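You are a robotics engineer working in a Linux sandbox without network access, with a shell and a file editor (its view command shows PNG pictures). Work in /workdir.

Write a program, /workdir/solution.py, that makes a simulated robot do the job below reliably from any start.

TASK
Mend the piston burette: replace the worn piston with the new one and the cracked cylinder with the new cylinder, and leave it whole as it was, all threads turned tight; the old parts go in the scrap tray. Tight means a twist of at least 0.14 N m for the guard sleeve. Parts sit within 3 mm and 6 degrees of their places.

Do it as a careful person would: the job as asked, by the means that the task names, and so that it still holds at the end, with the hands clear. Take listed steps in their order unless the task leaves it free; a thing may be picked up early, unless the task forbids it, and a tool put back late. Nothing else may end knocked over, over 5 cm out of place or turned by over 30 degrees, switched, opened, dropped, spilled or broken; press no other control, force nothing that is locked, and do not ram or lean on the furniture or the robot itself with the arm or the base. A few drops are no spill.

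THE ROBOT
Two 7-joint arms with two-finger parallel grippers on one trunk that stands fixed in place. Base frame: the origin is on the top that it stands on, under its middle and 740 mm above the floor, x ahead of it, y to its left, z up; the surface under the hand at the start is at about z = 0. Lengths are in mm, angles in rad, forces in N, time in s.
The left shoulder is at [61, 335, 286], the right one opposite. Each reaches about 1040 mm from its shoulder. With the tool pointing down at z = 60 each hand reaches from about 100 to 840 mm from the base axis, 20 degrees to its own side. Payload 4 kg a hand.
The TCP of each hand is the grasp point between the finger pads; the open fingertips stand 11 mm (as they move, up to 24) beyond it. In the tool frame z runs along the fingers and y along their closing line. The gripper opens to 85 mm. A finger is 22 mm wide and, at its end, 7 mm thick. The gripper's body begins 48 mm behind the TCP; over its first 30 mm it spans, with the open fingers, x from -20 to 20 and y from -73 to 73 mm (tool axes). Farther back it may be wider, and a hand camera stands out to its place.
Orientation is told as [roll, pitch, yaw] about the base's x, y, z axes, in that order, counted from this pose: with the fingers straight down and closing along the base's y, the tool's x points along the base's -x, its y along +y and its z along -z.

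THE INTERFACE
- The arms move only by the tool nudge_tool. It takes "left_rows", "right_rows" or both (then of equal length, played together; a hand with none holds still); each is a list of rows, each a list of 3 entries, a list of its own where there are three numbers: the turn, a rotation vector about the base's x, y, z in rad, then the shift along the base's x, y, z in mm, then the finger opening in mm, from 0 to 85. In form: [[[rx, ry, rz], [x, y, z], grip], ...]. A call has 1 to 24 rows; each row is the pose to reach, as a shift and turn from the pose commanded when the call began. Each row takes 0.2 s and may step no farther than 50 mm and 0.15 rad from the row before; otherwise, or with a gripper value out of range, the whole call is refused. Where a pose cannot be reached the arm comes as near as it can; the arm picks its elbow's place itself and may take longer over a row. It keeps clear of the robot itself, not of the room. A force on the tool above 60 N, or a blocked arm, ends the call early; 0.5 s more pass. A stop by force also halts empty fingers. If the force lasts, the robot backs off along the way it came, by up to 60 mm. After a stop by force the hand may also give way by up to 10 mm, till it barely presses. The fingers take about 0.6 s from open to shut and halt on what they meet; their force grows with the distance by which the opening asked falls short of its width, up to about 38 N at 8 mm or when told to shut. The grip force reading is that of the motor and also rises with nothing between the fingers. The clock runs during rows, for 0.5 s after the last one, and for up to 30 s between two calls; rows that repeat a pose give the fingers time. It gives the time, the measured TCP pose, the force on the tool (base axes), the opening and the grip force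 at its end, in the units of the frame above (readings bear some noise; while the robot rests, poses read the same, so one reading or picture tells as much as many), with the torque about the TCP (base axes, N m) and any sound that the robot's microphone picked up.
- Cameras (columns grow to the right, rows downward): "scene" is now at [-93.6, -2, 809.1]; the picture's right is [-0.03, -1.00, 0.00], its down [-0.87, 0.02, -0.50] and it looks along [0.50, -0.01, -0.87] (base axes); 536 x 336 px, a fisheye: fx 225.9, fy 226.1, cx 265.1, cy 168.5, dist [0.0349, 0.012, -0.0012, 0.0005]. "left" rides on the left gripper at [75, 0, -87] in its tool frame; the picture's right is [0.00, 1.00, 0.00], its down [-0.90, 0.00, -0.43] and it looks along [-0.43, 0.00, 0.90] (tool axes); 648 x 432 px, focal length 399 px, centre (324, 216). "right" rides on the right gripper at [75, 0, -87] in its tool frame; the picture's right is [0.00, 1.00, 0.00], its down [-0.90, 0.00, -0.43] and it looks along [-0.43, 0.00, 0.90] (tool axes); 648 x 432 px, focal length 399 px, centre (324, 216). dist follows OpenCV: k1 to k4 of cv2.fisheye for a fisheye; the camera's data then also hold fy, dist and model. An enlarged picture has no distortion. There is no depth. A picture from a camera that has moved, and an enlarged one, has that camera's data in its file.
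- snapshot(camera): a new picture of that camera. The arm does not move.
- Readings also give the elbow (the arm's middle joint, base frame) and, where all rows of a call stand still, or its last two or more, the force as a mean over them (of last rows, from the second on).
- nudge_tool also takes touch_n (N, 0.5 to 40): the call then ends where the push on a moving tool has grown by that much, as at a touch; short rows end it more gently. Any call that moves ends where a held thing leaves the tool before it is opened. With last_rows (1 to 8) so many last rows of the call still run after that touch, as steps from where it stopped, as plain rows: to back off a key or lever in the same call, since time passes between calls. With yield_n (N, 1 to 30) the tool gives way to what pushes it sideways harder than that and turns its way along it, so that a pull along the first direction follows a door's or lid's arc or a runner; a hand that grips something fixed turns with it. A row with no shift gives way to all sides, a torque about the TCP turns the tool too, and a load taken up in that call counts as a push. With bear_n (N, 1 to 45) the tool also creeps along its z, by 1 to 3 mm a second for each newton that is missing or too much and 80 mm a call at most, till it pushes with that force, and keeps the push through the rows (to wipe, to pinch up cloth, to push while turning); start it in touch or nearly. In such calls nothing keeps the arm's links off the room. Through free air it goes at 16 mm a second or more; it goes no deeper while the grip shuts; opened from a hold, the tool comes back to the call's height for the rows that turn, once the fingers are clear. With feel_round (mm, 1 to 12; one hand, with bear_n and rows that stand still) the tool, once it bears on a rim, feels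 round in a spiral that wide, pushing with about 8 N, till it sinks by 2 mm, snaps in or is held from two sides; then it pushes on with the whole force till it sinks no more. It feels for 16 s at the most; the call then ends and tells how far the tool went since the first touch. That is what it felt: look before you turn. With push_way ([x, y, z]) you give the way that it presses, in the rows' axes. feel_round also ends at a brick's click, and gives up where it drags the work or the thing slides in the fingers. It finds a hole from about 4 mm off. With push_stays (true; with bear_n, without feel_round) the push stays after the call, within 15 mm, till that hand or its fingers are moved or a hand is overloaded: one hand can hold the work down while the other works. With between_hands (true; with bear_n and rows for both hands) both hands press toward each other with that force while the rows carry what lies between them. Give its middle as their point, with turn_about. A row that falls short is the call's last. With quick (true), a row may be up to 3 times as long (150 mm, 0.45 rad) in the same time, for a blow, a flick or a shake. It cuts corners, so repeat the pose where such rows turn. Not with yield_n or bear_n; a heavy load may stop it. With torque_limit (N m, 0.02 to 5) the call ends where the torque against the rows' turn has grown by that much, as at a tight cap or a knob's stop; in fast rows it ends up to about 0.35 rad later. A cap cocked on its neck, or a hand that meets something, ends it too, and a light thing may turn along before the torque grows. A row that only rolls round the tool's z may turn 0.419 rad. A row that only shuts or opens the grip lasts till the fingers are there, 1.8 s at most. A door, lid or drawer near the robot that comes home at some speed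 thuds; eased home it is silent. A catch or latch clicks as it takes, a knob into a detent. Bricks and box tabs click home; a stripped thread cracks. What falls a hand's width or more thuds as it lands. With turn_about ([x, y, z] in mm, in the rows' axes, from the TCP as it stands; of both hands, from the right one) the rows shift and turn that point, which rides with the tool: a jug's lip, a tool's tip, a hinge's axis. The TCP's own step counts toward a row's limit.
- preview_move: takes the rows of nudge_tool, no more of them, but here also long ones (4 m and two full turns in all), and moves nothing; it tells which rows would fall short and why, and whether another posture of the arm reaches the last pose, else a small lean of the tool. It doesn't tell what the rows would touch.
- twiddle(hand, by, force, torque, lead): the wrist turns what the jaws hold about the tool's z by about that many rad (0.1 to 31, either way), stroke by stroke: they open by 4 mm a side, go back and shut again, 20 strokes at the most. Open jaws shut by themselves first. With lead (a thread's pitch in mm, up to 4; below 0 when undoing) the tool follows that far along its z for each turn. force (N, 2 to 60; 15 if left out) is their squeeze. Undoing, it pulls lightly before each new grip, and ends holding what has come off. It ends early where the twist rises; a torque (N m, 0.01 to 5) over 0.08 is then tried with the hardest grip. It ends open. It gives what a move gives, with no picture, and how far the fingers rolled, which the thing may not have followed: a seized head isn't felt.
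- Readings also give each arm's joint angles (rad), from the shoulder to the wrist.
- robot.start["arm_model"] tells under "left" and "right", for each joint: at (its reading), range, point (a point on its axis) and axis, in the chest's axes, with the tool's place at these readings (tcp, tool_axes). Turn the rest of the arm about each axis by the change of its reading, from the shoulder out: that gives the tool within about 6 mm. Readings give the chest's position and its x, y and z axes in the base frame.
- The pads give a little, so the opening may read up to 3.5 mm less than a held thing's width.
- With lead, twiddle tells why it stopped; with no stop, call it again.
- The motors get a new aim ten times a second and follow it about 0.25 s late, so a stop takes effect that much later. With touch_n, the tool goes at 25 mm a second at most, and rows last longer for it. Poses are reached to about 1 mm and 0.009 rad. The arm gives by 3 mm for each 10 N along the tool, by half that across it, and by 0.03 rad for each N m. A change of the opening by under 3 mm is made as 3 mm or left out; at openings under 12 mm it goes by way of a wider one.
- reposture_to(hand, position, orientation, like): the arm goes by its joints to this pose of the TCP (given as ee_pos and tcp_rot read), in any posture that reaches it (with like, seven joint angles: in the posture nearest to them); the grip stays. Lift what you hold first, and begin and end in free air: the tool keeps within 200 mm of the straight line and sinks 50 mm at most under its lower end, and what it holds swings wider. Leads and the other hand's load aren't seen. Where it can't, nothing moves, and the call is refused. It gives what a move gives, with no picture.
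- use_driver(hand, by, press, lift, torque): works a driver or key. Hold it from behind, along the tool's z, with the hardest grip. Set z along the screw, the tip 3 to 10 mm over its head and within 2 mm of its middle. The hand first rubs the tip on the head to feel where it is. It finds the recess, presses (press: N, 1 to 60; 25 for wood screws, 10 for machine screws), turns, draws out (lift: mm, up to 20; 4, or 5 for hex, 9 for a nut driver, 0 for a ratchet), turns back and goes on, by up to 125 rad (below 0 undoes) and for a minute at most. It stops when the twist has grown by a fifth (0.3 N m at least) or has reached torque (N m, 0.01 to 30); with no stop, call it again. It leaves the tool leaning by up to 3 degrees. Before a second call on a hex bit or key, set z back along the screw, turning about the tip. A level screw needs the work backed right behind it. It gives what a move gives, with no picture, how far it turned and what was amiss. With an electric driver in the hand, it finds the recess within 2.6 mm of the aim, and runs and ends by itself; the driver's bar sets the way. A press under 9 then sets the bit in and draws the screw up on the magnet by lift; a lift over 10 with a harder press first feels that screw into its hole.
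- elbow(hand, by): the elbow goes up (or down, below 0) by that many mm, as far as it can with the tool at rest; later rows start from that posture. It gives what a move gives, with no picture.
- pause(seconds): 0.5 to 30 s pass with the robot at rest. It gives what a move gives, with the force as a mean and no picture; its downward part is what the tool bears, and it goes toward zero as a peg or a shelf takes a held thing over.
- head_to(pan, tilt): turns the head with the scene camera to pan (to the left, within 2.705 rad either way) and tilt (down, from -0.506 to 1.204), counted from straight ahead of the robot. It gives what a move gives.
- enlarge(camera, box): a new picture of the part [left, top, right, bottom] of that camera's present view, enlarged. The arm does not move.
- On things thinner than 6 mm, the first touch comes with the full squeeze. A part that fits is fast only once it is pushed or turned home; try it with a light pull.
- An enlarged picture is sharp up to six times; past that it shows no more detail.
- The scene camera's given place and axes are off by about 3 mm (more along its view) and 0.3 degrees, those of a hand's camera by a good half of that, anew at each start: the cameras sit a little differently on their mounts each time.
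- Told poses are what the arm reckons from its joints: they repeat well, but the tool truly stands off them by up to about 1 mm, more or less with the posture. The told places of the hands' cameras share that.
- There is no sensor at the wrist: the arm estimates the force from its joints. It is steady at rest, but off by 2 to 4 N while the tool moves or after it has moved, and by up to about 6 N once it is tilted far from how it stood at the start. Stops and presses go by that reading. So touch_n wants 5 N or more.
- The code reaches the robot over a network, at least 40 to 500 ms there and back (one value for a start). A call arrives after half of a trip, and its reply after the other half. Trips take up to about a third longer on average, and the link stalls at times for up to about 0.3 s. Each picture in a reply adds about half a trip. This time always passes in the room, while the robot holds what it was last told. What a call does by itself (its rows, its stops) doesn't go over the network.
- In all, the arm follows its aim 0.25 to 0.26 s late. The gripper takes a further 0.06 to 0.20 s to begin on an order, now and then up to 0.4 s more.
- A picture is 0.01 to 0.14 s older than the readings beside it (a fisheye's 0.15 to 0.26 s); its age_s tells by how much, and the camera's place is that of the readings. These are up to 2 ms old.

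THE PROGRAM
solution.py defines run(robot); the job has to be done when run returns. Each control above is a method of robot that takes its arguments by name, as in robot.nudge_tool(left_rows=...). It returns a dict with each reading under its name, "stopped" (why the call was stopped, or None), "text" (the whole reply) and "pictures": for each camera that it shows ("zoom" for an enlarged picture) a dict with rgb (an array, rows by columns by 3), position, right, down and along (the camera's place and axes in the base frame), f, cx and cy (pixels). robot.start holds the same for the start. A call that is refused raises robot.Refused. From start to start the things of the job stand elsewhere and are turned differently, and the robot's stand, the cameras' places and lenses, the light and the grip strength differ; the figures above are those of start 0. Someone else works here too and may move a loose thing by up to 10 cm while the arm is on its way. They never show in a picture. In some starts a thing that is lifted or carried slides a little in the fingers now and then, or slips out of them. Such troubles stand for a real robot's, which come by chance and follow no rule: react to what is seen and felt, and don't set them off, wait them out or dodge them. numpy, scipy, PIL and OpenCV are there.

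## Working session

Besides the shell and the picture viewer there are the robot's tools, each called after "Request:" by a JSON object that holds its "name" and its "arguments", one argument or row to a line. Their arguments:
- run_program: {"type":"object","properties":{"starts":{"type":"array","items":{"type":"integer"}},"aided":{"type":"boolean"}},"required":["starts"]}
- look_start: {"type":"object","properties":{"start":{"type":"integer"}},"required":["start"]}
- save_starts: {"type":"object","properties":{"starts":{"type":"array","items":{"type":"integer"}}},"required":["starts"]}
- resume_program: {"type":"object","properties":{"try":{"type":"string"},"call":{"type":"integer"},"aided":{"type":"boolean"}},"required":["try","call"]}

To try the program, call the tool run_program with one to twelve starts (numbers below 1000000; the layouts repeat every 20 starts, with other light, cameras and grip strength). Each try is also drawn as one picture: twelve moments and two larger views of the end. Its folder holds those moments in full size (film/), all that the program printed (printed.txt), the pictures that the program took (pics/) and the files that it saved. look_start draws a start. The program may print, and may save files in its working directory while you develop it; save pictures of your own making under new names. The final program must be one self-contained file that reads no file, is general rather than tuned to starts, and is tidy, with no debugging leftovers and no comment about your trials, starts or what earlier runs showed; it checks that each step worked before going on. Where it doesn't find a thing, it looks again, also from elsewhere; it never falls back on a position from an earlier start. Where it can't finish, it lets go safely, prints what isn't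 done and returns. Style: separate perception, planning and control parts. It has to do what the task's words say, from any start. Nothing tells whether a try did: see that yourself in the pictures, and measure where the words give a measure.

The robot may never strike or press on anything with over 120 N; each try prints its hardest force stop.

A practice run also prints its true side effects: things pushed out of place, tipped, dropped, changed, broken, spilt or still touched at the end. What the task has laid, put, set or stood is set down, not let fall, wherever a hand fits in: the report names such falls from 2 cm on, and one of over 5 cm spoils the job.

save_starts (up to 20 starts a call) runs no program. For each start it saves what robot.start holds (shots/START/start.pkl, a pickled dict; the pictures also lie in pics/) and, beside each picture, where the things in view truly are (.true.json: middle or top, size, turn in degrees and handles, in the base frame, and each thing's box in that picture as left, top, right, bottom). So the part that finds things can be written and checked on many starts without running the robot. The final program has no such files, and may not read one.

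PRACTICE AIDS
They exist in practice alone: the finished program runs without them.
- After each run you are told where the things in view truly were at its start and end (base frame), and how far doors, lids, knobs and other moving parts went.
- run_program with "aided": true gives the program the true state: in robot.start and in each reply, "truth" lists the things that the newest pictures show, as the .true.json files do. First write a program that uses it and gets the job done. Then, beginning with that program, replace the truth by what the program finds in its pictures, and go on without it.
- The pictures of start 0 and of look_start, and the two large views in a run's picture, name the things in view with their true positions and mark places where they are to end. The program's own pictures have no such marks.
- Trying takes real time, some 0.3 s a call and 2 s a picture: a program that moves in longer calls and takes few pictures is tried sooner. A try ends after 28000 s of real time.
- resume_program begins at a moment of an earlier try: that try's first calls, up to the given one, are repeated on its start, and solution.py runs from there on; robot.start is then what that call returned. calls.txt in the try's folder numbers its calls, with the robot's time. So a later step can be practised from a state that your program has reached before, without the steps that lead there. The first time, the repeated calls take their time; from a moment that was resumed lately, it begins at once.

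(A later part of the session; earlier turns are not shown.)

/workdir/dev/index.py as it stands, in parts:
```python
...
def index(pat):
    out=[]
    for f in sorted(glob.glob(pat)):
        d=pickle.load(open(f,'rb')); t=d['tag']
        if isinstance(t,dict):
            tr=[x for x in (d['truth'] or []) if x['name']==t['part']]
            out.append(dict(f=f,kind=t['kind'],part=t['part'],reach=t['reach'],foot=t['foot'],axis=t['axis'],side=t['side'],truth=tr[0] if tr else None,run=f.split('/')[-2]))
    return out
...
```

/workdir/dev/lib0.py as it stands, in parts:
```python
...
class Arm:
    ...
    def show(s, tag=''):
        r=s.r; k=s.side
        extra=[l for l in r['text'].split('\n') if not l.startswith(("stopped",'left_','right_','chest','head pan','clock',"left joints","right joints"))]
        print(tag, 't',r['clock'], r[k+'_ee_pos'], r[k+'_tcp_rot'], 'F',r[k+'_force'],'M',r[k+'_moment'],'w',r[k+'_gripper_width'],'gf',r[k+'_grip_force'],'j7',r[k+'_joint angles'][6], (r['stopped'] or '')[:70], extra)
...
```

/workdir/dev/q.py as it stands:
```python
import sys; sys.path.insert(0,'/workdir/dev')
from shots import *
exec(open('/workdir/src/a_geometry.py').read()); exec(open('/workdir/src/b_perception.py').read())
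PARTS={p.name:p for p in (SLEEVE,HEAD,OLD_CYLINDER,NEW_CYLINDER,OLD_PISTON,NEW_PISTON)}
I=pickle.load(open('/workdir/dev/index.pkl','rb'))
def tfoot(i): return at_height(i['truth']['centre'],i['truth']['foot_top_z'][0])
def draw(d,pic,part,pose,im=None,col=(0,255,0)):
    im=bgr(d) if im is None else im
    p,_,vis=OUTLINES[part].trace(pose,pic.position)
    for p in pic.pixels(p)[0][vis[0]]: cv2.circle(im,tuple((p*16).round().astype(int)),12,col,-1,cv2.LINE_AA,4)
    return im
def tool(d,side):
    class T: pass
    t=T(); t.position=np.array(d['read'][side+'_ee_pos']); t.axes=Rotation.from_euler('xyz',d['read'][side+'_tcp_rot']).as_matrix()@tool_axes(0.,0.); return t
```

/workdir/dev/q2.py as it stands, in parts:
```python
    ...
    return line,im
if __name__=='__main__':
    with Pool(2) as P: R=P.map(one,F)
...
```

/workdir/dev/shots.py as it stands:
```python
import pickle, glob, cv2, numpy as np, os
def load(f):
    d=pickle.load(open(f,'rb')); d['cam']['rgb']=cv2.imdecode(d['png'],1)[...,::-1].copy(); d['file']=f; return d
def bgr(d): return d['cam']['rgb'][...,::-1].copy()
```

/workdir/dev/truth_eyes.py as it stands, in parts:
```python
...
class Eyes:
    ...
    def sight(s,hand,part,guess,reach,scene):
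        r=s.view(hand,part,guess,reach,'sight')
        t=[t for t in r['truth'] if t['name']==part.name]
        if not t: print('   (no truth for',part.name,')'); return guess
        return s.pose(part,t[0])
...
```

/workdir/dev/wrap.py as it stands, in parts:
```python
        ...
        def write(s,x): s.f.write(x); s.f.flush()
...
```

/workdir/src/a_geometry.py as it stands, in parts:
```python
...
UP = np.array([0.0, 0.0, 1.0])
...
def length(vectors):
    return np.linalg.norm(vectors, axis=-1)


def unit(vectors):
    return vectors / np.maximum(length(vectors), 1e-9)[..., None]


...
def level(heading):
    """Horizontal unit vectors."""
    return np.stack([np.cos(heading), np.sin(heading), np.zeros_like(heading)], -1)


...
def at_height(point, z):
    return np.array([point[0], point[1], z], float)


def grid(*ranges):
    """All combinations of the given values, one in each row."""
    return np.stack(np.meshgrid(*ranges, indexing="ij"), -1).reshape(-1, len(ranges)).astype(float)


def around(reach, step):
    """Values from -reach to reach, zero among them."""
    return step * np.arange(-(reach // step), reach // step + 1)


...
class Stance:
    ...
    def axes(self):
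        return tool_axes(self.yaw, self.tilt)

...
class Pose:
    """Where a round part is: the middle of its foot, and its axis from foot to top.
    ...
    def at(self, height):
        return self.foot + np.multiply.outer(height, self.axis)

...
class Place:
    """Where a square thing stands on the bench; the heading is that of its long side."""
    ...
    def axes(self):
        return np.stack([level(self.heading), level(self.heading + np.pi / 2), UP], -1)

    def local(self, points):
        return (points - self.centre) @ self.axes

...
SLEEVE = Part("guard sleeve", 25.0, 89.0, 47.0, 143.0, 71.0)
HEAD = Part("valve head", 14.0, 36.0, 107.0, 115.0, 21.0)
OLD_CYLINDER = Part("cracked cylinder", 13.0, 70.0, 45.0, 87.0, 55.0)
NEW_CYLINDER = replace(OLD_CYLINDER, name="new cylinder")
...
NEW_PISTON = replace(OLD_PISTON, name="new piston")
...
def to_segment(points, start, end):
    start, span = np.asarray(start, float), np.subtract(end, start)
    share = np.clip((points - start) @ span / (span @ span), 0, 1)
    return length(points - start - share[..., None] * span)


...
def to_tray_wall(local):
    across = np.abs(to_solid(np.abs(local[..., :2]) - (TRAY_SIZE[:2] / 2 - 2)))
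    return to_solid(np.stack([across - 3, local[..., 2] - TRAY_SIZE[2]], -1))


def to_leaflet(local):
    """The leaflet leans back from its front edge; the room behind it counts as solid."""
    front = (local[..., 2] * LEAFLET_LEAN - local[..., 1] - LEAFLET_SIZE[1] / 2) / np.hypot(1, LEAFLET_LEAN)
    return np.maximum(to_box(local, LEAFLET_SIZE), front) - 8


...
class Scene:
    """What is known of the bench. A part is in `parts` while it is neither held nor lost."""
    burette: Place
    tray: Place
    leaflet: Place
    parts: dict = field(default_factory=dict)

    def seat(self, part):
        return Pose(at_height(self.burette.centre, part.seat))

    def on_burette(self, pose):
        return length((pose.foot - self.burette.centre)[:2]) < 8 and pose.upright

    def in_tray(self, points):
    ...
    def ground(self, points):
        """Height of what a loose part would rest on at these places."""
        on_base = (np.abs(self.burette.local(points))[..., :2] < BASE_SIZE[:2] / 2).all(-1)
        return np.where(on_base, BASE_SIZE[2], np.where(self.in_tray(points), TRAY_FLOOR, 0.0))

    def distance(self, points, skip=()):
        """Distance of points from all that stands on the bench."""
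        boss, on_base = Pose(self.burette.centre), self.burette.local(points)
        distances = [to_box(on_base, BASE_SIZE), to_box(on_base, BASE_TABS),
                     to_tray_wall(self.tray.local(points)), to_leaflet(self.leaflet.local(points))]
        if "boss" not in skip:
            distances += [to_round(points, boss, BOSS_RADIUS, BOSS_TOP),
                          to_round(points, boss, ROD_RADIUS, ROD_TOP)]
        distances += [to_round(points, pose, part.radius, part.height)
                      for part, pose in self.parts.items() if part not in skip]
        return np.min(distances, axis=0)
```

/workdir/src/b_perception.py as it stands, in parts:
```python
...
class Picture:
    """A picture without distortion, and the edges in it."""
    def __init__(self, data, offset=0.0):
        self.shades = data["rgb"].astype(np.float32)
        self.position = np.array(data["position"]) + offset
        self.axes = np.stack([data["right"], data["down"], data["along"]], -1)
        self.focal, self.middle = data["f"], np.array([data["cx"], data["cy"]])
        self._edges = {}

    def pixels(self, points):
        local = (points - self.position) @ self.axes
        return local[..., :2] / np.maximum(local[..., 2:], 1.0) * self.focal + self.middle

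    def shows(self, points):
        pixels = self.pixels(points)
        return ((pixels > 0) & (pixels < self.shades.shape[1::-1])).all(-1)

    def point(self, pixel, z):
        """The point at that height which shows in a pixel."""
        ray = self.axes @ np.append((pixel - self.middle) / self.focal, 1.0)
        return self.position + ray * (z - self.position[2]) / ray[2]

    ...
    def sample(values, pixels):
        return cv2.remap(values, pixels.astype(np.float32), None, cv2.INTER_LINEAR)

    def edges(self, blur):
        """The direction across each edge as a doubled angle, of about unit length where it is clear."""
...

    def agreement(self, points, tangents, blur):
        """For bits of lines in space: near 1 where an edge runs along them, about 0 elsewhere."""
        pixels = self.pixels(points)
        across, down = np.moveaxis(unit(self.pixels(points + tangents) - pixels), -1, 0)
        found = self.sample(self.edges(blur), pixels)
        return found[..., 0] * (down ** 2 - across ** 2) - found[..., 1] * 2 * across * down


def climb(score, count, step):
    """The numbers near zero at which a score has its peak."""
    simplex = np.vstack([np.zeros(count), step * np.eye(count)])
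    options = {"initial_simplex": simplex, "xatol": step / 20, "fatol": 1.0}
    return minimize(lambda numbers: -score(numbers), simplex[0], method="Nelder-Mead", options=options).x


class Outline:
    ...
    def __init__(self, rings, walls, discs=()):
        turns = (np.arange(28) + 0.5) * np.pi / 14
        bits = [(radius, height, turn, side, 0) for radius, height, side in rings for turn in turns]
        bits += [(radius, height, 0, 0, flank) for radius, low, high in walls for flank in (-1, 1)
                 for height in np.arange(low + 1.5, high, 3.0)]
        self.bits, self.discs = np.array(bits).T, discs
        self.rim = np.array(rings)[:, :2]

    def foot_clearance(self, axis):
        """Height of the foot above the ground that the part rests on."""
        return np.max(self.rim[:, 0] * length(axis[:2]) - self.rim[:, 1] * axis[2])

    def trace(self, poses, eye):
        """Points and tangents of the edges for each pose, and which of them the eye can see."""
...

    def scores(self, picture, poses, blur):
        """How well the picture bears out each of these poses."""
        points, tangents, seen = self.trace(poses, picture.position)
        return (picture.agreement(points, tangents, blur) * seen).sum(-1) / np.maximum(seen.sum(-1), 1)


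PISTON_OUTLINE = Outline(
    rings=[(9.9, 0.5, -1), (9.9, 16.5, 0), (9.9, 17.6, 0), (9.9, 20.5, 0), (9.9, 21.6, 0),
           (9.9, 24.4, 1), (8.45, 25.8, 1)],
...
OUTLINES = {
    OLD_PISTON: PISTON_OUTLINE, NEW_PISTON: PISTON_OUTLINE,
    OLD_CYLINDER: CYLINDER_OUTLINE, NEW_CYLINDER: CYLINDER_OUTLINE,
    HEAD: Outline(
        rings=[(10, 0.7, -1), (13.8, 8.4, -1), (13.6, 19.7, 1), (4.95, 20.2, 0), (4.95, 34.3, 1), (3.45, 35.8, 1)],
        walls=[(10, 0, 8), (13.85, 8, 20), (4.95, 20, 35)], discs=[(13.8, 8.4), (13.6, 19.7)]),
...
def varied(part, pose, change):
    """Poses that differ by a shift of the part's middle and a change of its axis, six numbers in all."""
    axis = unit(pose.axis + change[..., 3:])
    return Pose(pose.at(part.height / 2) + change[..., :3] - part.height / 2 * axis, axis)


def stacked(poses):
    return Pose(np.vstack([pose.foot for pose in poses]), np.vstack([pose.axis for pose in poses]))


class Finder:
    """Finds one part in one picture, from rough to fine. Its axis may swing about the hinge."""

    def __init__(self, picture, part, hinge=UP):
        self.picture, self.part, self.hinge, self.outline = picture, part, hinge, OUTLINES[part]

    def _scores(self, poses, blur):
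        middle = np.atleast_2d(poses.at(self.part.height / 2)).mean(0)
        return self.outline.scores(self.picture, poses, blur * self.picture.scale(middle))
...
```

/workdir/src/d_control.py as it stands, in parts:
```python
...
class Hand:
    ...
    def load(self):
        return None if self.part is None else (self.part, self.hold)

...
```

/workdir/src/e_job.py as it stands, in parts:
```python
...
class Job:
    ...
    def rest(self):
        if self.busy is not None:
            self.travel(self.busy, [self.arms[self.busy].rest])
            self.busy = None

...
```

View /workdir/pics/m.png

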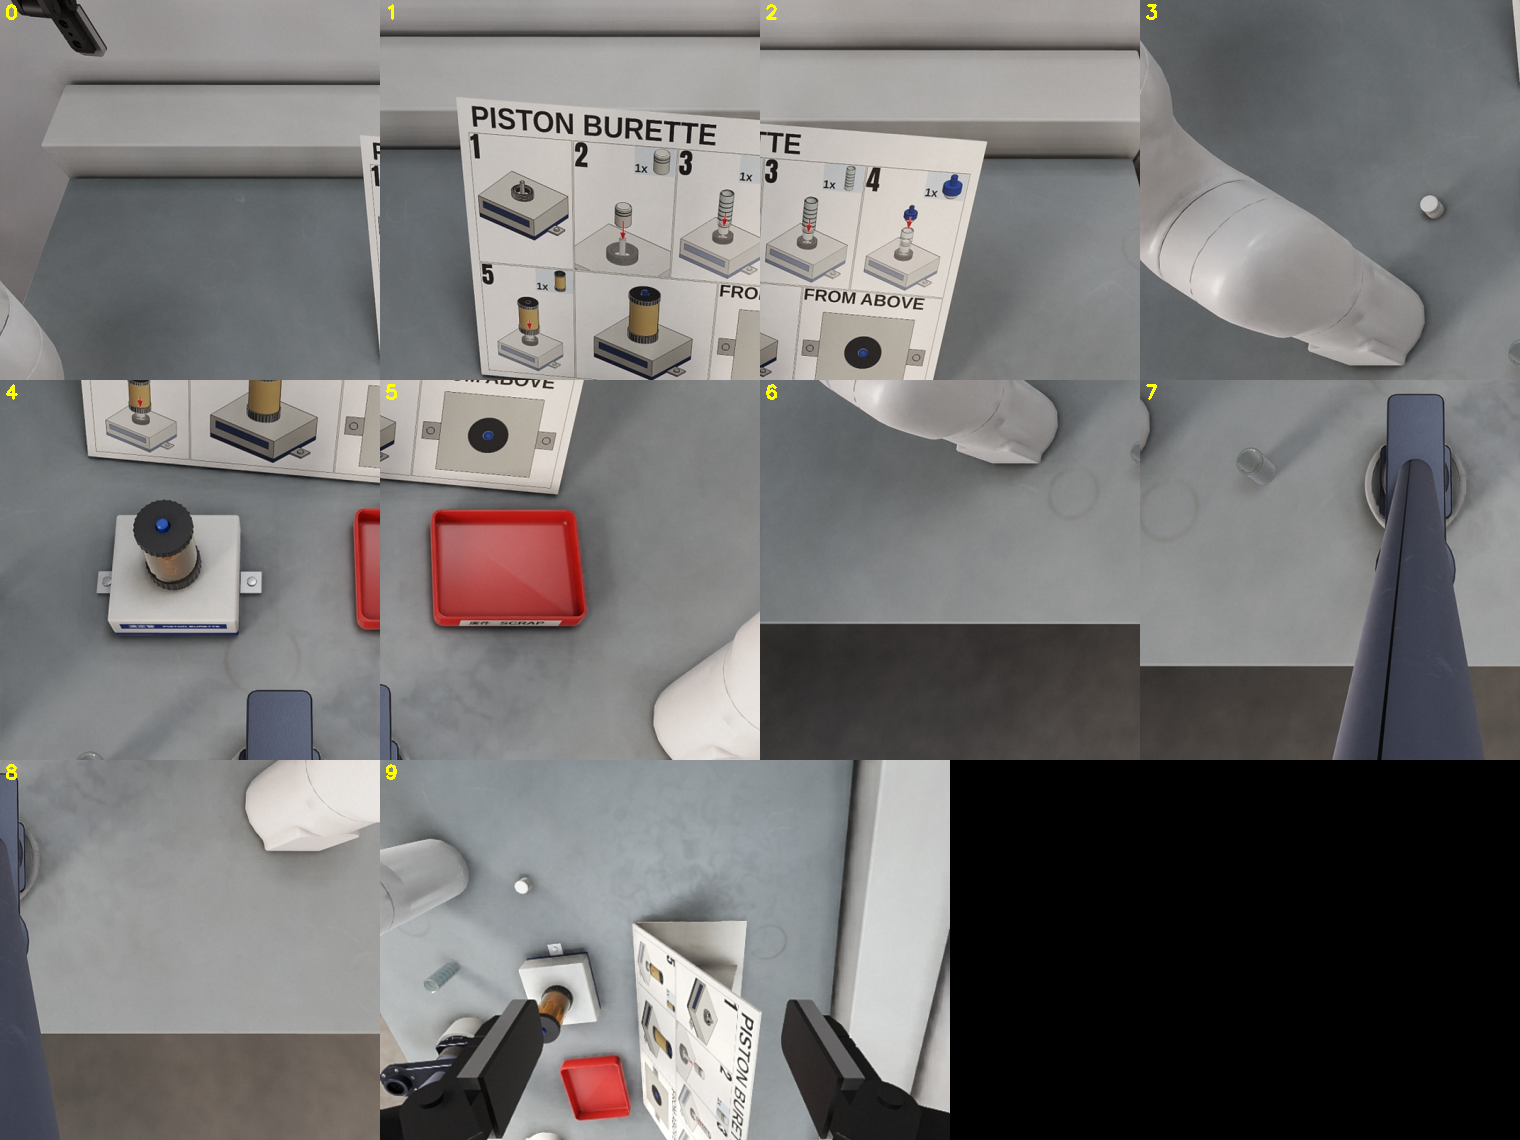

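```bash
cd /workdir; cp -r src src_bak1; python3 - <<'E'
import re
a=open('src/a_geometry.py').read()
a=a.replace('''    """What is known of the bench. A part is in `parts` while it is neither held nor lost."""
    burette: Place
    tray: Place
    leaflet: Place
''','''    """What is known of the bench. The robot's posts are rods with two ends and a radius.
    A part is in `parts` while it is neither held nor lost."""
    burette: Place
    tray: Place
    leaflet: Place
    posts: list
''')
a=a.replace('''                     to_tray_wall(self.tray.local(points)), to_leaflet(self.leaflet.local(points))]
''','''                     to_tray_wall(self.tray.local(points)), to_leaflet(self.leaflet.local(points))]
        distances += [to_segment(points, start, end) - radius for start, end, radius in self.posts]
''')
a=a.replace('''        return np.min(distances, axis=0)
''','''        return np.min(distances, axis=0)

    def sightline(self, points, eyes, skip=()):
        """How closely the lines of sight to these points pass anything else."""
        ranges = np.r_[10:100:12, 100:500:40].reshape(-1, *points.ndim * [1])
        reached = np.minimum(ranges, length(eyes - points)[..., None])
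        return self.distance(points + reached * unit(eyes - points), skip).min(0)
''')
open('src/a_geometry.py','w').write(a)

b=open('src/b_perception.py').read()
b=b.replace('''    def agreement(self, points, tangents, blur):''','''    def colours(self):
        """For each pixel: how much more red than blue it is, and how much lighter than most."""
        red, green, blue = np.moveaxis(np.log(cv2.GaussianBlur(self.shades, (0, 0), 1.0) + 12), -1, 0)
        return red - blue, green - np.median(green)

    def agreement(self, points, tangents, blur):''')
b=b.replace('''        self.rim = np.array(rings)[:, :2]
''','''        self.rim = np.array(rings)[:, :2]
        self.groups = (self.bits[4][:, None] == [-1, 0, 1]).astype(float)
''')
b=b.replace('''    def scores(self, picture, poses, blur):
        """How well the picture bears out each of these poses."""
        points, tangents, seen = self.trace(poses, picture.position)
        return (picture.agreement(points, tangents, blur) * seen).sum(-1) / np.maximum(seen.sum(-1), 1)
''','''    def scores(self, picture, poses, blur):
        """How well the picture bears out each pose: on the whole, and in the weakest of the rings,
        the one wall and the other wall."""
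        points, tangents, seen = self.trace(poses, picture.position)
        found = picture.agreement(points, tangents, blur) * seen
        whole = found.sum(-1) / np.maximum(seen.sum(-1), 1)
        return whole, ((found @ self.groups + whole[:, None]) / (seen @ self.groups + 1)).min(-1)
''')
i=b.index('class Finder:')
b=b[:i]+'''def likeness(picture, part):
    """For each pixel: how well its colour suits the part. The part averages 1 or more."""
    warmth, lightness = picture.colours()
    if part == HEAD:
        return 2.5 * (warmth < -0.4)
    if part == SLEEVE:
        return 2.5 * (warmth > -0.3) * (lightness < 0.1)
    if part == NEW_PISTON:
        return 4.0 * (np.abs(warmth) < 0.4) * (lightness > 0.08)
    if part == NEW_CYLINDER:
        return 1.1 * (np.abs(warmth) < 0.4) * (lightness > -0.75)
    return 4.0 * (warmth > 0.4)


class Finder:
    """Finds one part in one picture, from rough to fine."""

    def __init__(self, picture, part):
        self.picture, self.part, self.outline = picture, part, OUTLINES[part]
        self.hinge, self.likeness = UP, None

    def _middle(self, poses):
        return poses.at(self.part.height / 2)

    def _edge_scores(self, poses, blur):
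        scale = self.picture.scale(np.atleast_2d(self._middle(poses)).mean(0))
        return self.outline.scores(self.picture, poses, blur * scale)

    def _scores(self, poses, blur):
        """A loose part also has to show all of its outline, and its colour."""
        whole, weakest = self._edge_scores(poses, blur)
        if self.likeness is None:
            return whole
        points = Pose(np.atleast_2d(poses.foot)[:, None], np.atleast_2d(poses.axis)[:, None])
        points = points.foot + np.linspace(0.15, 1, 5)[:, None] * self.part.height * points.axis
        colour = self.picture.sample(self.likeness, self.picture.pixels(points)).mean(-1)
        return (whole + weakest) / 2 * np.minimum(colour, 1)

    def _ways(self, pose):
        """Changes of pose that each move the outline about a mm; the first goes along the line of sight."""
        ray = unit(self._middle(pose) - self.picture.position)
        sideways = unit(np.cross(ray, self.picture.axes[:, 1]))
        ways = [np.r_[shift, 0, 0, 0] for shift in (3 * ray, sideways, np.cross(ray, sideways))]
        swing = np.cross(self.hinge, pose.axis)
        return np.array(ways + [np.r_[0, 0, 0, 3 * swing / self.part.height]] * int(length(swing) > 0.3))

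    def _likeliest(self, poses, blur, count):
        """Those of many poses that the picture bears out best, no two of them alike."""
        batches = np.array_split(np.arange(len(poses.foot)), len(poses.foot) // 1000 + 1)
        scores = np.concatenate([self._scores(poses[batch], blur) for batch in batches])
        for _ in range(min(count, len(scores))):
            best = scores.argmax()
            yield poses[best]
            scores[(length(poses.foot - poses.foot[best]) < 3) & (poses.axis @ poses.axis[best] > 0.98)] = -1

    def _neighbours(self, pose):
        ways = self._ways(pose)[1:]
        steps = [around(2, 1), around(2, 1), around(3, 1.5)][:len(ways)]
        return varied(self.part, pose, grid(*steps) @ ways)

    def _sharpened(self, pose):
        def score(numbers, blur):
            return self._edge_scores(varied(self.part, pose, numbers @ ways), blur)[0][0] - (numbers[0] / 25) ** 2

        ways = self._ways(pose)
        numbers = np.zeros(len(ways))
        for blur, step in ((0.4, 0.6), (0.12, 0.25)):
            numbers = numbers + climb(lambda change: score(numbers + change, blur), len(ways), step)
        pose = varied(self.part, pose, numbers @ ways)
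        return self._scores(pose, 0.12)[0] - (numbers[0] / 25) ** 2, pose

    def _find(self, poses):
        """The best pose near any of these, which may be 4 mm apart, after its score."""
        near = stacked([self._neighbours(pose) for pose in self._likeliest(poses, 1.4, 40)])
        return max(map(self._sharpened, self._likeliest(near, 0.4, 4)), key=lambda fit: fit[0])

    def _open_places(self, scene, centre, reach):
        """Places near the centre where the part has room and would be in sight, and where edges show."""
        places = at_height(centre, 0) + grid(around(reach, 4), around(reach, 4), [0])
        places[:, 2] = scene.ground(places)
        middles = places + self.part.radius * UP
        busy = length(self.picture.edges(0)) * self.likeness
        busy = cv2.GaussianBlur(busy, (0, 0), self.part.radius * self.picture.scale(centre))
        busy = self.picture.sample(busy, self.picture.pixels(middles)[:, None])[:, 0]
        free = self.picture.shows(middles) & (scene.distance(middles) > self.part.radius - 9)
        free[free] = scene.sightline(places[free] + self.part.height * UP, self.picture.position) > -4
        order = np.argsort(-busy)
        return places[order[free[order]][:1500]]

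    def on_ground(self, scene, centre, reach, axes):
        """Finds the part resting within reach of a place, its axis about like one of these."""
        blur = self.part.radius * self.picture.scale(centre) / 3
        self.likeness = cv2.GaussianBlur(likeness(self.picture, self.part).astype(np.float32), (0, 0), blur)
        places = self._open_places(scene, centre, reach)
        if len(places) == 0:
            return 0.0, None
        poses = []
        for axis in axes:
            shift = at_height(-self.part.height / 2 * axis, self.outline.foot_clearance(axis))
            poses.append(Pose(places + shift, np.tile(axis, (len(places), 1))))
        score, pose = self._find(stacked(poses))
        ray = self._middle(pose) - self.picture.position
        rise = scene.ground(self._middle(pose)) + self.outline.foot_clearance(pose.axis) - pose.foot[2]
        return score, Pose(pose.foot + ray * rise / ray[2], pose.axis)

    def near(self, guess, shifts):
        """Finds the part with its axis about as guessed, and its foot shifted by about one of these."""
        return self._find(Pose(guess.foot + shifts, np.tile(guess.axis, (len(shifts), 1))))

    def on_burette(self, scene):
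        """Finds the part on the axis of the burette, at whatever height it is."""
        seat = scene.seat(self.part)
        score, pose = self.near(seat, np.outer(np.arange(0, min(self.part.mouth - self.part.seat, 40) + 4, 3), UP))
        ray = self._middle(pose) - self.picture.position
        share = (seat.foot - pose.foot)[:2] @ ray[:2] / (ray[:2] @ ray[:2] + 0.1 * ray[2] ** 2)
        return score, Pose(pose.foot + share * ray)


def attitudes(part):
    """The axes with which a part can come to rest."""
    ring = level(np.arange(24) * np.pi / 12)
    if part == HEAD:
        return np.vstack([UP, ring, unit(ring - 0.6 * UP)])
    return np.vstack([UP, ring[:12]] if part in (OLD_CYLINDER, NEW_CYLINDER) else [UP, -UP, ring])
'''
open('src/b_perception.py','w').write(b)
E
cat > dev/sc.py <<'E'
from q import *
import json
L=json.load(open('/workdir/dev/layouts.json'))
TRUNK = [((0, 0, 0), (0, 0, 100), 55), ((-100, 0, 100), (55, 0, 100), 32),((30, 0, 110), (-95, 0, 760), 35), ((-95, 0, 810), (-95, 0, 811), 85)]
def cols(y):
    sh=np.array([61,y,286.]); foot=at_height(sh,0)
    return [(foot, sh - 60 * UP, 47), (foot - [25, 0, 0], foot + [-25, 0, 100], 42),(sh - 10 * UP, sh, 62)]
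POSTS=TRUNK+cols(335)+cols(-335)
def scene_of(n):
    T=L[str(n%20)]; pl=lambda k:Place(at_height(T.get(k,dict(p=[800,-32]))['p'],0),np.radians(T.get(k,dict(yaw=0))['yaw']))
    return Scene(pl('guard sleeve'),pl('scrap tray'),pl('burette leaflet'),POSTS)
E
cat > dev/q6.py <<'E'
from sc import *
import time
from multiprocessing import Pool
cv2.setNumThreads(1)
def one(i):
    d=load(i['f']); T=tool(d,i['side']); d['cam']['position']=T.position+T.axes@[75,0,-87]
    pic=Picture(d['cam']); part=PARTS[i['part']]; sc=scene_of(int(i['run'][-2:])); t=time.time()
    for n,k in d['known'].items():
        if n in PARTS and n!=part.name: sc.parts[PARTS[n]]=Pose(at_height(k['centre'],k['foot_top_z'][0]))
    s,p=Finder(pic,part).on_ground(sc,i['foot'],110,[UP]); t=time.time()-t
    s1,p1=Finder(pic,part).on_ground(sc,i['foot'],110,attitudes(part)[1:])
    s2,p2=Finder(pic,part).on_ground(replace(sc,parts={**sc.parts,part:Pose(tfoot(i))}),i['foot'],110,attitudes(part))
    return dict(i,score=s,pose=p,other=s1,false=s2,fp=p2,t=t,vis=pic.shows(Pose(tfoot(i)).at(np.array([0,part.height]))).all())
if __name__=='__main__':
    C=[i for i in I if i['reach']>50 and i['truth'] and tfoot(i)[2]<10]
    with Pool(2) as P: R=P.map(one,C,4)
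    print('time',np.mean([r['t'] for r in R]))
    for part in PARTS:
        C=[r for r in R if r['part']==part]
        if C: print(part,len(C),'score',np.sort([r['score'] for r in C]).round(2)[:5],'gap to other',np.sort([r['score']-r['other'] for r in C]).round(2)[:4],'false',np.sort([r['false'] for r in C]).round(2)[-5:],'err',np.sort([length(r['pose'].foot-tfoot(r)) for r in C]).round(1)[-4:])
    for r in R:
        if length(r['pose'].foot-tfoot(r))>6 or r['false']>0.4: print(r['f'][14:],r['part'],r['vis'],round(r['score'],2),(r['pose'].foot-tfoot(r)).round(),'false',round(r['false'],2),(r['fp'].foot-tfoot(r)).round(),r['fp'].axis.round(1))
E
cd dev; time OMP_NUM_THREADS=1 python3 q6.py | head -40
```

```text
time 0.3228017286820845
guard sleeve 17 score [0.77 0.8  0.8  0.8  0.83] gap to other [-0.04 -0.    0.02  0.05] false [0.29 0.29 0.34 0.37 0.41] err [3.3 3.4 3.5 4.2]
valve head 28 score [0.62 0.69 0.74 0.77 0.77] gap to other [0.04 0.05 0.2  0.21] false [0.34 0.35 0.39 0.4  0.42] err [2.3 2.4 2.5 2.5]
new cylinder 24 score [0.31 0.4  0.46 0.5  0.53] gap to other [0.07 0.11 0.18 0.2 ] false [0.3  0.35 0.35 0.36 0.41] err [3.2 3.3 3.5 8.3]
worn piston 9 score [0.82 0.82 0.83 0.83 0.84] gap to other [0.01 0.02 0.03 0.04] false [0.8  0.81 0.81 0.81 0.85] err [1.7 1.8 1.8 2. ]
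new piston 32 score [0.73 0.79 0.81 0.84 0.84] gap to other [-0.15 -0.02  0.03  0.04] false [0.8  0.82 0.83 1.01 1.11] err [2.7 3.1 3.3 4.4]
023_start21/shot0125.pkl new piston True 0.99 [-0.  0. -0.] false 0.61 [-4. 10. 26.] [ 0.  0. -1.]
023_start21/shot0142.pkl new piston True 1.01 [ 0. -1. -0.] false 1.01 [ 0. -1. -0.] [0. 0. 1.]
023_start22/shot0127.pkl new piston True 0.84 [-1. -1. -0.] false 0.78 [-4. -5. 26.] [ 0.  0. -1.]
023_start23/shot0129.pkl new piston True 0.96 [-0. -1. -0.] false 0.48 [-8.  8. 10.] [ 0.3 -0.9  0. ]
023_start24/shot0134.pkl worn piston True 0.84 [-0.  2. -0.] false 0.79 [ 0.  4. 26.] [ 0.  0. -1.]
023_start24/shot0152.pkl worn piston True 0.85 [-1.  2. -0.] false 0.8 [-1.  4. 26.] [ 0.  0. -1.]
023_start24/shot0170.pkl worn piston True 0.83 [-1.  2. -0.] false 0.78 [-1.  4. 26.] [ 0.  0. -1.]
023_start24/shot0188.pkl worn piston True 0.83 [-1.  1. -0.] false 0.8 [-1.  3. 26.] [ 0.  0. -1.]
023_start24/shot0206.pkl worn piston True 0.84 [-0.  2. -0.] false 0.81 [ 0.  4. 26.] [ 0.  0. -1.]
023_start24/shot0224.pkl worn piston True 0.82 [-0.  2. -0.] false 0.81 [-0.  4. 26.] [ 0.  0. -1.]
023_start24/shot0242.pkl worn piston True 0.86 [-0.  1. -0.] false 0.85 [ 0.  3. 26.] [ 0.  0. -1.]
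023_start24/shot0260.pkl worn piston True 0.87 [-0.  2. -0.] false 0.81 [-0.  4. 26.] [ 0.  0. -1.]
023_start24/shot0278.pkl worn piston True 0.82 [-0.  1. -0.] false 0.78 [-0.  3. 26.] [ 0.  0. -1.]
023_start25/shot0158.pkl new piston True 0.88 [ 1. -1. -0.] false 0.59 [-6.  5. 26.] [ 0.  0. -1.]
023_start25/shot0211.pkl new piston True 0.94 [ 3. -1. -0.] false 0.5 [-22.  11.  10.] [ 0.9 -0.5  0. ]
023_start25/shot0264.pkl new piston True 0.93 [ 1. -1. -0.] false 0.48 [-25.   9.  10.] [ 0.9 -0.4  0. ]
023_start25/shot0317.pkl new piston True 0.94 [ 2. -0. -0.] false 0.5 [-24.   8.  10.] [ 1.  -0.3  0. ]
023_start25/shot0370.pkl new piston True 0.95 [ 2. -0. -0.] false 0.49 [-25.   8.  10.] [ 1.  -0.3  0. ]
023_start25/shot0423.pkl new piston True 0.91 [ 2. -0. -0.] false 0.46 [-23.  10.  10.] [ 0.9 -0.4  0. ]
023_start25/shot0476.pkl new piston True 0.94 [ 2. -1. -0.] false 0.46 [-24.  10.  10.] [ 0.9 -0.4  0. ]
023_start25/shot0529.pkl new piston True 0.95 [ 2. -1. -0.] false 0.47 [-23.  12.  10.] [ 0.9 -0.5  0. ]
023_start25/shot0582.pkl new piston True 0.93 [ 2. -1. -0.] false 0.48 [-23.   9.  10.] [ 0.9 -0.4  0. ]
023_start25/shot0635.pkl new piston True 0.92 [ 2. -1. -0.] false 0.5 [-24.   9.  10.] [ 0.9 -0.4  0. ]
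023_start26/shot0147.pkl new piston True 0.93 [ 1.  2. -0.] false 0.53 [-9.  8. 26.] [ 0.  0. -1.]
023_start26/shot0165.pkl new piston True 0.92 [-2. -1. -0.] false 0.73 [-5. -4. 26.] [ 0.  0. -1.]
024_start24/shot0132.pkl new piston True 1.02 [-0.  0. -0.] false 0.63 [ 3.  5. 26.] [ 0.  0. -1.]
024_start25/shot0126.pkl new piston True 0.93 [ 1. -1. -0.] false 0.83 [ 3. -2. 26.] [ 0.  0. -1.]
024_start25/shot0144.pkl new piston True 0.79 [-0.  2. -0.] false 0.48 [-57.  62.  10.] [-0. -1.  0.]
024_start29/shot0126.pkl new piston True 0.87 [-0. -0. -0.] false 0.64 [ 87. -22.  10.] [ 0. -1.  0.]
024_start30/shot0124.pkl new piston True 0.95 [ 1. -1. -0.] false 0.44 [ 6.  7. -0.] [0. 0. 1.]
024_start31/shot0130.pkl new piston True 0.81 [-1. -2. -0.] false 0.42 [-109.  -49.   50.] [-0. -1.  0.]
024_start32/shot0128.pkl new piston True 0.96 [-0. -0. -0.] false 1.11 [-2. -0. 26.] [ 0.  0. -1.]
024_start32/shot0147.pkl new cylinder True 0.59 [ 1.  2. -1.] false 0.41 [  28. -104.   53.] [ 1. -0.  0.]
024_start34/shot0125.pkl new piston True 0.98 [-2.  2. -0.] false 0.44 [-106.    0.   26.] [ 0.  0. -1.]
real	4m18.103s
user	7m38.713s
sys	0m45.709s
```

```bash
cd /workdir/dev; cat > q8.py <<'E'
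from sc import *
import time
from multiprocessing import Pool
cv2.setNumThreads(1)
def one(n):
    sc=scene_of(n); sc.parts[SLEEVE]=sc.seat(SLEEVE); out={NEW_PISTON:[],NEW_CYLINDER:[]}; t=time.time()
    for f in sorted(glob.glob(f'/workdir/runs/0[12][09]_start{n}/shot001[0-8].pkl')):
        d=load(f); pic=Picture(d['cam']); c=pic.point(np.array([268,268]),0)
        for part in out:
            s,p=Finder(pic,part).on_ground(sc,c,220,[UP])
            if p is not None: out[part].append((s,p.foot,length((p.foot-L[str(n%20)][part.name]['p'])[:2])))
    line=f'{n%20:2d} {time.time()-t:.0f}s'
    for part,v in out.items():
        tr=[x for x in v if x[2]<15]; fa=max([x for x in v if x[2]>=15],key=lambda x:x[0])
        line+=f" | {part.name} {[round(float(x[0]),2) for x in tr]} err {min([x[2] for x in v]):.0f} false {fa[0]:.2f} {fa[1].round()}"
    return line
if __name__=='__main__':
    with Pool(2) as P:
        for l in P.map(one,range(20,40)): print(l)
E
time OMP_NUM_THREADS=1 python3 q8.py
```

```text
 0 8s | new piston [0.67, 0.75] err 5 false 0.34 [750. 230.  -0.] | new cylinder [0.56] err 4 false 0.37 [287. -79.  -1.]
 1 8s | new piston [1.11, 1.09] err 10 false 0.63 [296. -65.  -0.] | new cylinder [0.67, 0.68] err 10 false 0.53 [-58.  64.  -1.]
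 2 8s | new piston [1.15, 1.11] err 2 false 0.32 [ 71. 290.  -0.] | new cylinder [0.6, 0.62] err 1 false 0.29 [-90. -47.  -1.]
 3 8s | new piston [1.01] err 3 false 0.62 [198.  30.  -0.] | new cylinder [0.46] err 2 false 0.40 [179.  29.  -1.]
 4 8s | new piston [0.79] err 4 false 0.52 [-81.  44.  -0.] | new cylinder [0.66] err 2 false 0.52 [224.  23.  -1.]
 5 7s | new piston [1.1] err 5 false 0.33 [ -54. -122.   -0.] | new cylinder [0.59] err 5 false 0.35 [-73. -51.  -1.]
 6 8s | new piston [1.14, 1.02] err 5 false 0.35 [-47. -41.  -0.] | new cylinder [0.72] err 5 false 0.36 [106. 241.  -1.]
 7 8s | new piston [0.95] err 8 false 0.68 [200. -67.  -0.] | new cylinder [0.62] err 5 false 0.34 [316. 168.  -1.]
 8 9s | new piston [0.81] err 5 false 0.43 [-106.  -49.   -0.] | new cylinder [0.64] err 5 false 0.46 [278. 182.  -1.]
 9 8s | new piston [1.07] err 4 false 0.33 [-47. -46.  -0.] | new cylinder [0.64, 0.65] err 4 false 0.36 [-95. -59.  -1.]
10 8s | new piston [0.94, 0.8] err 5 false 0.35 [-84. -51.  -0.] | new cylinder [0.38, 0.33] err 1 false 0.44 [-116.   21.   -1.]
11 9s | new piston [1.0, 0.91] err 6 false 0.34 [-138.  -51.   -0.] | new cylinder [0.61] err 8 false 0.37 [474. 141.  -1.]
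12 8s | new piston [0.99, 0.36, 0.98] err 7 false 0.39 [-44. -45.  -0.] | new cylinder [0.48, 0.58] err 7 false 0.31 [-46. -47.  -1.]
13 8s | new piston [0.93, 0.96] err 6 false 0.45 [161. 122.  -0.] | new cylinder [0.49, 0.31] err 4 false 0.35 [-137.   25.   -1.]
14 8s | new piston [0.97] err 3 false 0.65 [194. -69.  -0.] | new cylinder [0.59, 0.61] err 4 false 0.40 [-116.   31.   -1.]
15 8s | new piston [0.99, 0.97] err 4 false 0.55 [303. -72.  -0.] | new cylinder [] err 109 false 0.34 [-48. -84.  -1.]
16 8s | new piston [1.06] err 7 false 0.59 [299. -68.  -1.] | new cylinder [0.5, 0.66] err 4 false 0.41 [-46.  62.  -1.]
17 8s | new piston [1.01] err 7 false 0.63 [204.  82.  -0.] | new cylinder [0.67] err 2 false 0.32 [185.  80.  -1.]
18 8s | new piston [0.81, 0.87] err 8 false 0.30 [ 71. 285.  -1.] | new cylinder [0.64, 0.46] err 4 false 0.44 [301. -61.  -1.]
19 8s | new piston [0.66, 0.45] err 5 false 0.40 [-52.  49.  -0.] | new cylinder [0.64] err 4 false 0.34 [-77. -52.  -1.]
real	1m29.284s
user	2m37.922s
sys	0m2.944s
```

```bash
cd /workdir; ls shots | head -30 | tr '\n' ' '; python3 - <<'E'
import pickle,glob,numpy as np
np.set_printoptions(precision=2,suppress=True)
for f in sorted(glob.glob('shots/*/start.pkl'))[:20]:
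    d=pickle.load(open(f,'rb')); m=d['arm_model']['left']
    if f==sorted(glob.glob('shots/*/start.pkl'))[0]:
        for k,v in m.items(): print(k,np.array(v).tolist())
        print({k:v for k,v in d['pictures']['scene'].items() if k!='rgb'})
    print(f.split('/')[1],d['chest position'],d['left_ee_pos'],d['left_tcp_rot'],d['right_ee_pos'],d['right_tcp_rot'],round(d['pictures']['left']['f']),round(d['pictures']['scene']['f']))
E
tail -5 runs/024_start30/log.txt | cut -c1-250; tail -5 runs/024_start33/log.txt | cut -c1-250
```

```text
0 1 10 11 12 13 14 15 16 17 18 19 2 3 4 5 6 7 8 9 at [0.20665, 0.41975, -0.52028, 1.41773, 0.20909, 1.35787, 2.4096]
range [[-3.05433, 3.05433], [-2.19911, 2.19911], [-3.05433, 3.05433], [0.03491, 2.53073], [-3.05433, 3.05433], [-2.04204, 2.04204], [-3.05433, 3.05433]]
point [[60.0, 330.0, -128.3], [61.1, 335.3, 0.0], [146.3, 323.9, 192.2], [226.3, 301.5, 385.6], [373.7, 160.3, 343.0], [450.5, 90.9, 320.8], [450.6, 90.6, 153.3]]
axis [[0.0, 0.0, -1.0], [0.2052, 0.9787, 0.0], [0.3989, -0.0836, 0.9132], [0.6224, 0.756, -0.2026], [0.7264, -0.6543, -0.2102], [0.6693, 0.743, 0.0004], [0.0012, -0.0005, -1.0]]
slides [False, False, False, False, False, False, False]
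tcp [450.8, 90.6, 11.3]
tool_axes [[-1.0, 0.0014, -0.0012], [0.0014, 1.0, -0.0005], [0.0012, -0.0005, -1.0]]
{'position': array([-93.6,  -2. , 809.1]), 'right': array([-0.03, -1.  ,  0.  ]), 'down': array([-0.87,  0.02, -0.5 ]), 'along': array([ 0.5 , -0.01, -0.87]), 'f': 225.9, 'cx': 265.1, 'cy': 168.5, 'fy': 226.1, 'dist': array([ 0.03,  0.01, -0.  ,  0.  ]), 'model': 'fisheye', 'age_s': 0.181}
0 [-0.0, 0.1, 285.9] [450.8, 90.6, 297.0] [0.0, -0.001, -0.002] [481.8, -251.5, 314.8] [0.0, 0.0, 0.0] 399 226
1 [0.1, -0.0, 285.7] [352.8, 131.4, 384.9] [0.0, 0.0, 0.002] [473.3, -268.1, 281.3] [0.0, -0.001, 0.0] 399 226
10 [-0.1, -0.1, 285.8] [388.4, 521.0, 305.4] [0.002, -0.002, -0.002] [374.0, 41.6, 362.1] [0.0, 0.0, 0.0] 399 226
11 [-0.2, -0.1, 285.7] [414.9, 577.0, 304.4] [0.0, 0.002, 0.003] [374.4, 35.6, 361.1] [0.0, 0.0, 0.0] 399 226
12 [-0.0, -0.2, 286.0] [460.8, 287.9, 379.3] [0.0, 0.0, 0.0] [431.2, -160.8, 354.9] [0.002, 0.0, 0.0] 399 226
13 [-0.2, -0.1, 285.8] [387.7, 522.1, 372.8] [0.0, 0.001, 0.0] [375.1, 24.7, 340.6] [0.0, -0.002, 0.002] 399 226
14 [0.2, -0.1, 285.8] [443.2, 123.0, 321.4] [0.0, 0.0, 0.002] [403.9, -219.9, 351.3] [0.0, 0.0, 0.004] 399 226
15 [-0.2, 0.1, 285.7] [360.5, 108.5, 381.5] [0.0, 0.0, 0.002] [472.0, -269.6, 307.7] [0.0, 0.0, 0.0] 399 226
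16 [0.1, -0.1, 285.8] [360.7, 106.0, 357.2] [0.0, 0.0, 0.0] [418.7, -190.1, 315.5] [0.0, 0.0, 0.002] 399 226
17 [0.0, -0.1, 286.0] [420.9, 472.8, 382.1] [0.0, 0.003, 0.002] [374.2, 40.5, 286.8] [0.0, 0.0, 0.0] 399 226
18 [-0.0, -0.1, 285.8] [452.9, 76.8, 370.2] [0.0, -0.002, 0.0] [435.2, -325.3, 297.9] [0.002, 0.0, 0.0] 399 226
19 [0.1, -0.0, 285.9] [429.0, 165.6, 348.8] [0.0, 0.0, -0.002] [483.2, -249.1, 282.3] [0.0, -0.002, -0.001] 399 226
2 [0.1, -0.1, 285.6] [446.7, 309.7, 380.4] [0.002, -0.003, 0.0] [361.5, -103.1, 346.4] [0.0, 0.0, 0.001] 399 226
3 [-0.0, -0.1, 285.7] [439.3, 425.4, 376.8] [0.0, 0.0, 0.0] [373.6, -45.7, 311.1] [0.0, 0.0, 0.002] 399 226
4 [-0.0, -0.1, 285.9] [430.7, 162.5, 367.1] [0.0, 0.0, 0.001] [420.9, -186.0, 328.7] [0.0, -0.002, 0.0] 399 226
5 [-0.2, -0.1, 285.8] [450.0, 412.8, 341.7] [0.0, 0.0, 0.0] [374.6, -30.4, 297.5] [0.0, -0.003, 0.002] 399 226
6 [-0.1, 0.0, 285.8] [350.0, 297.3, 384.8] [0.0, 0.0, 0.0] [375.1, -28.6, 297.0] [0.0, 0.0, 0.0] 399 226
7 [0.0, 0.2, 285.9] [420.9, 184.1, 310.9] [0.0, 0.0, 0.0] [435.0, -147.6, 285.7] [0.0, 0.002, 0.0] 399 226
8 [-0.2, -0.2, 285.9] [442.6, 315.3, 363.8] [0.0, -0.002, 0.0] [373.3, -39.5, 377.0] [0.002, 0.002, 0.0] 399 226
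9 [-0.1, 0.2, 286.0] [412.6, 203.0, 346.6] [0.0, 0.0, 0.002] [436.4, -145.0, 312.2] [0.0, 0.0, 0.0] 399 226
  #137 nudge r12 {'touch_n': 8} t266.2 [157.8, 150.2, 90.9] [-0.004, 0.004, -1.922] F[-0.9, 2.3, 3.7] Mz0.27 w19.6 g38.9 j7 -0.017 el[91, -70, 615] stopped in row 11 (right hand): the force on the tool changed by as much as was asked; the commanded p
  #138 nudge r2  t267.4 [157.8, 150.3, 90.8] [-0.002, -0.005, -1.922] F[-0.4, 1.5, 1.5] Mz0.17 w35.5 g0.1 j7 -0.021 el[90, -68, 614]
  #139 nudge r3  t268.7 [157.9, 150.6, 129.4] [0.002, -0.011, -1.923] F[0.6, 2.6, -1.9] Mz0.09 w35.5 g0.0 j7 -0.038 el[87, -87, 628]
  #140 enlarge right
Stopped: no hand can get at the new cylinder. Not done: fit the new cylinder; put the valve head back; put the guard sleeve back; turn the guard sleeve tight; take the hands away.
  #6 enlarge scene
  #8 nudge r15  t24.9 [339.5, -51.3, 409.3] [0.0, 0.423, -2.517] F[1.6, 1.7, -0.3] Mz-0.13 w85.1 g0.0 j7 -0.208 el[25, -358, 704]
  #9 nudge r14  t28.4 [158.8, 200.3, 237.6] [-0.002, 0.004, -1.957] F[0.6, 0.6, 0.2] Mz0.03 w85.1 g0.1 j7 -0.426 el[178, -106, 622]
  #10 enlarge right
Stopped: no clear way for the right hand. Not done: find the burette and its parts; take off the guard sleeve; take off the valve head; scrap the cracked cylinder; scrap the worn piston; fit the new piston; fit the new cylinder; put the valve head ba
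```

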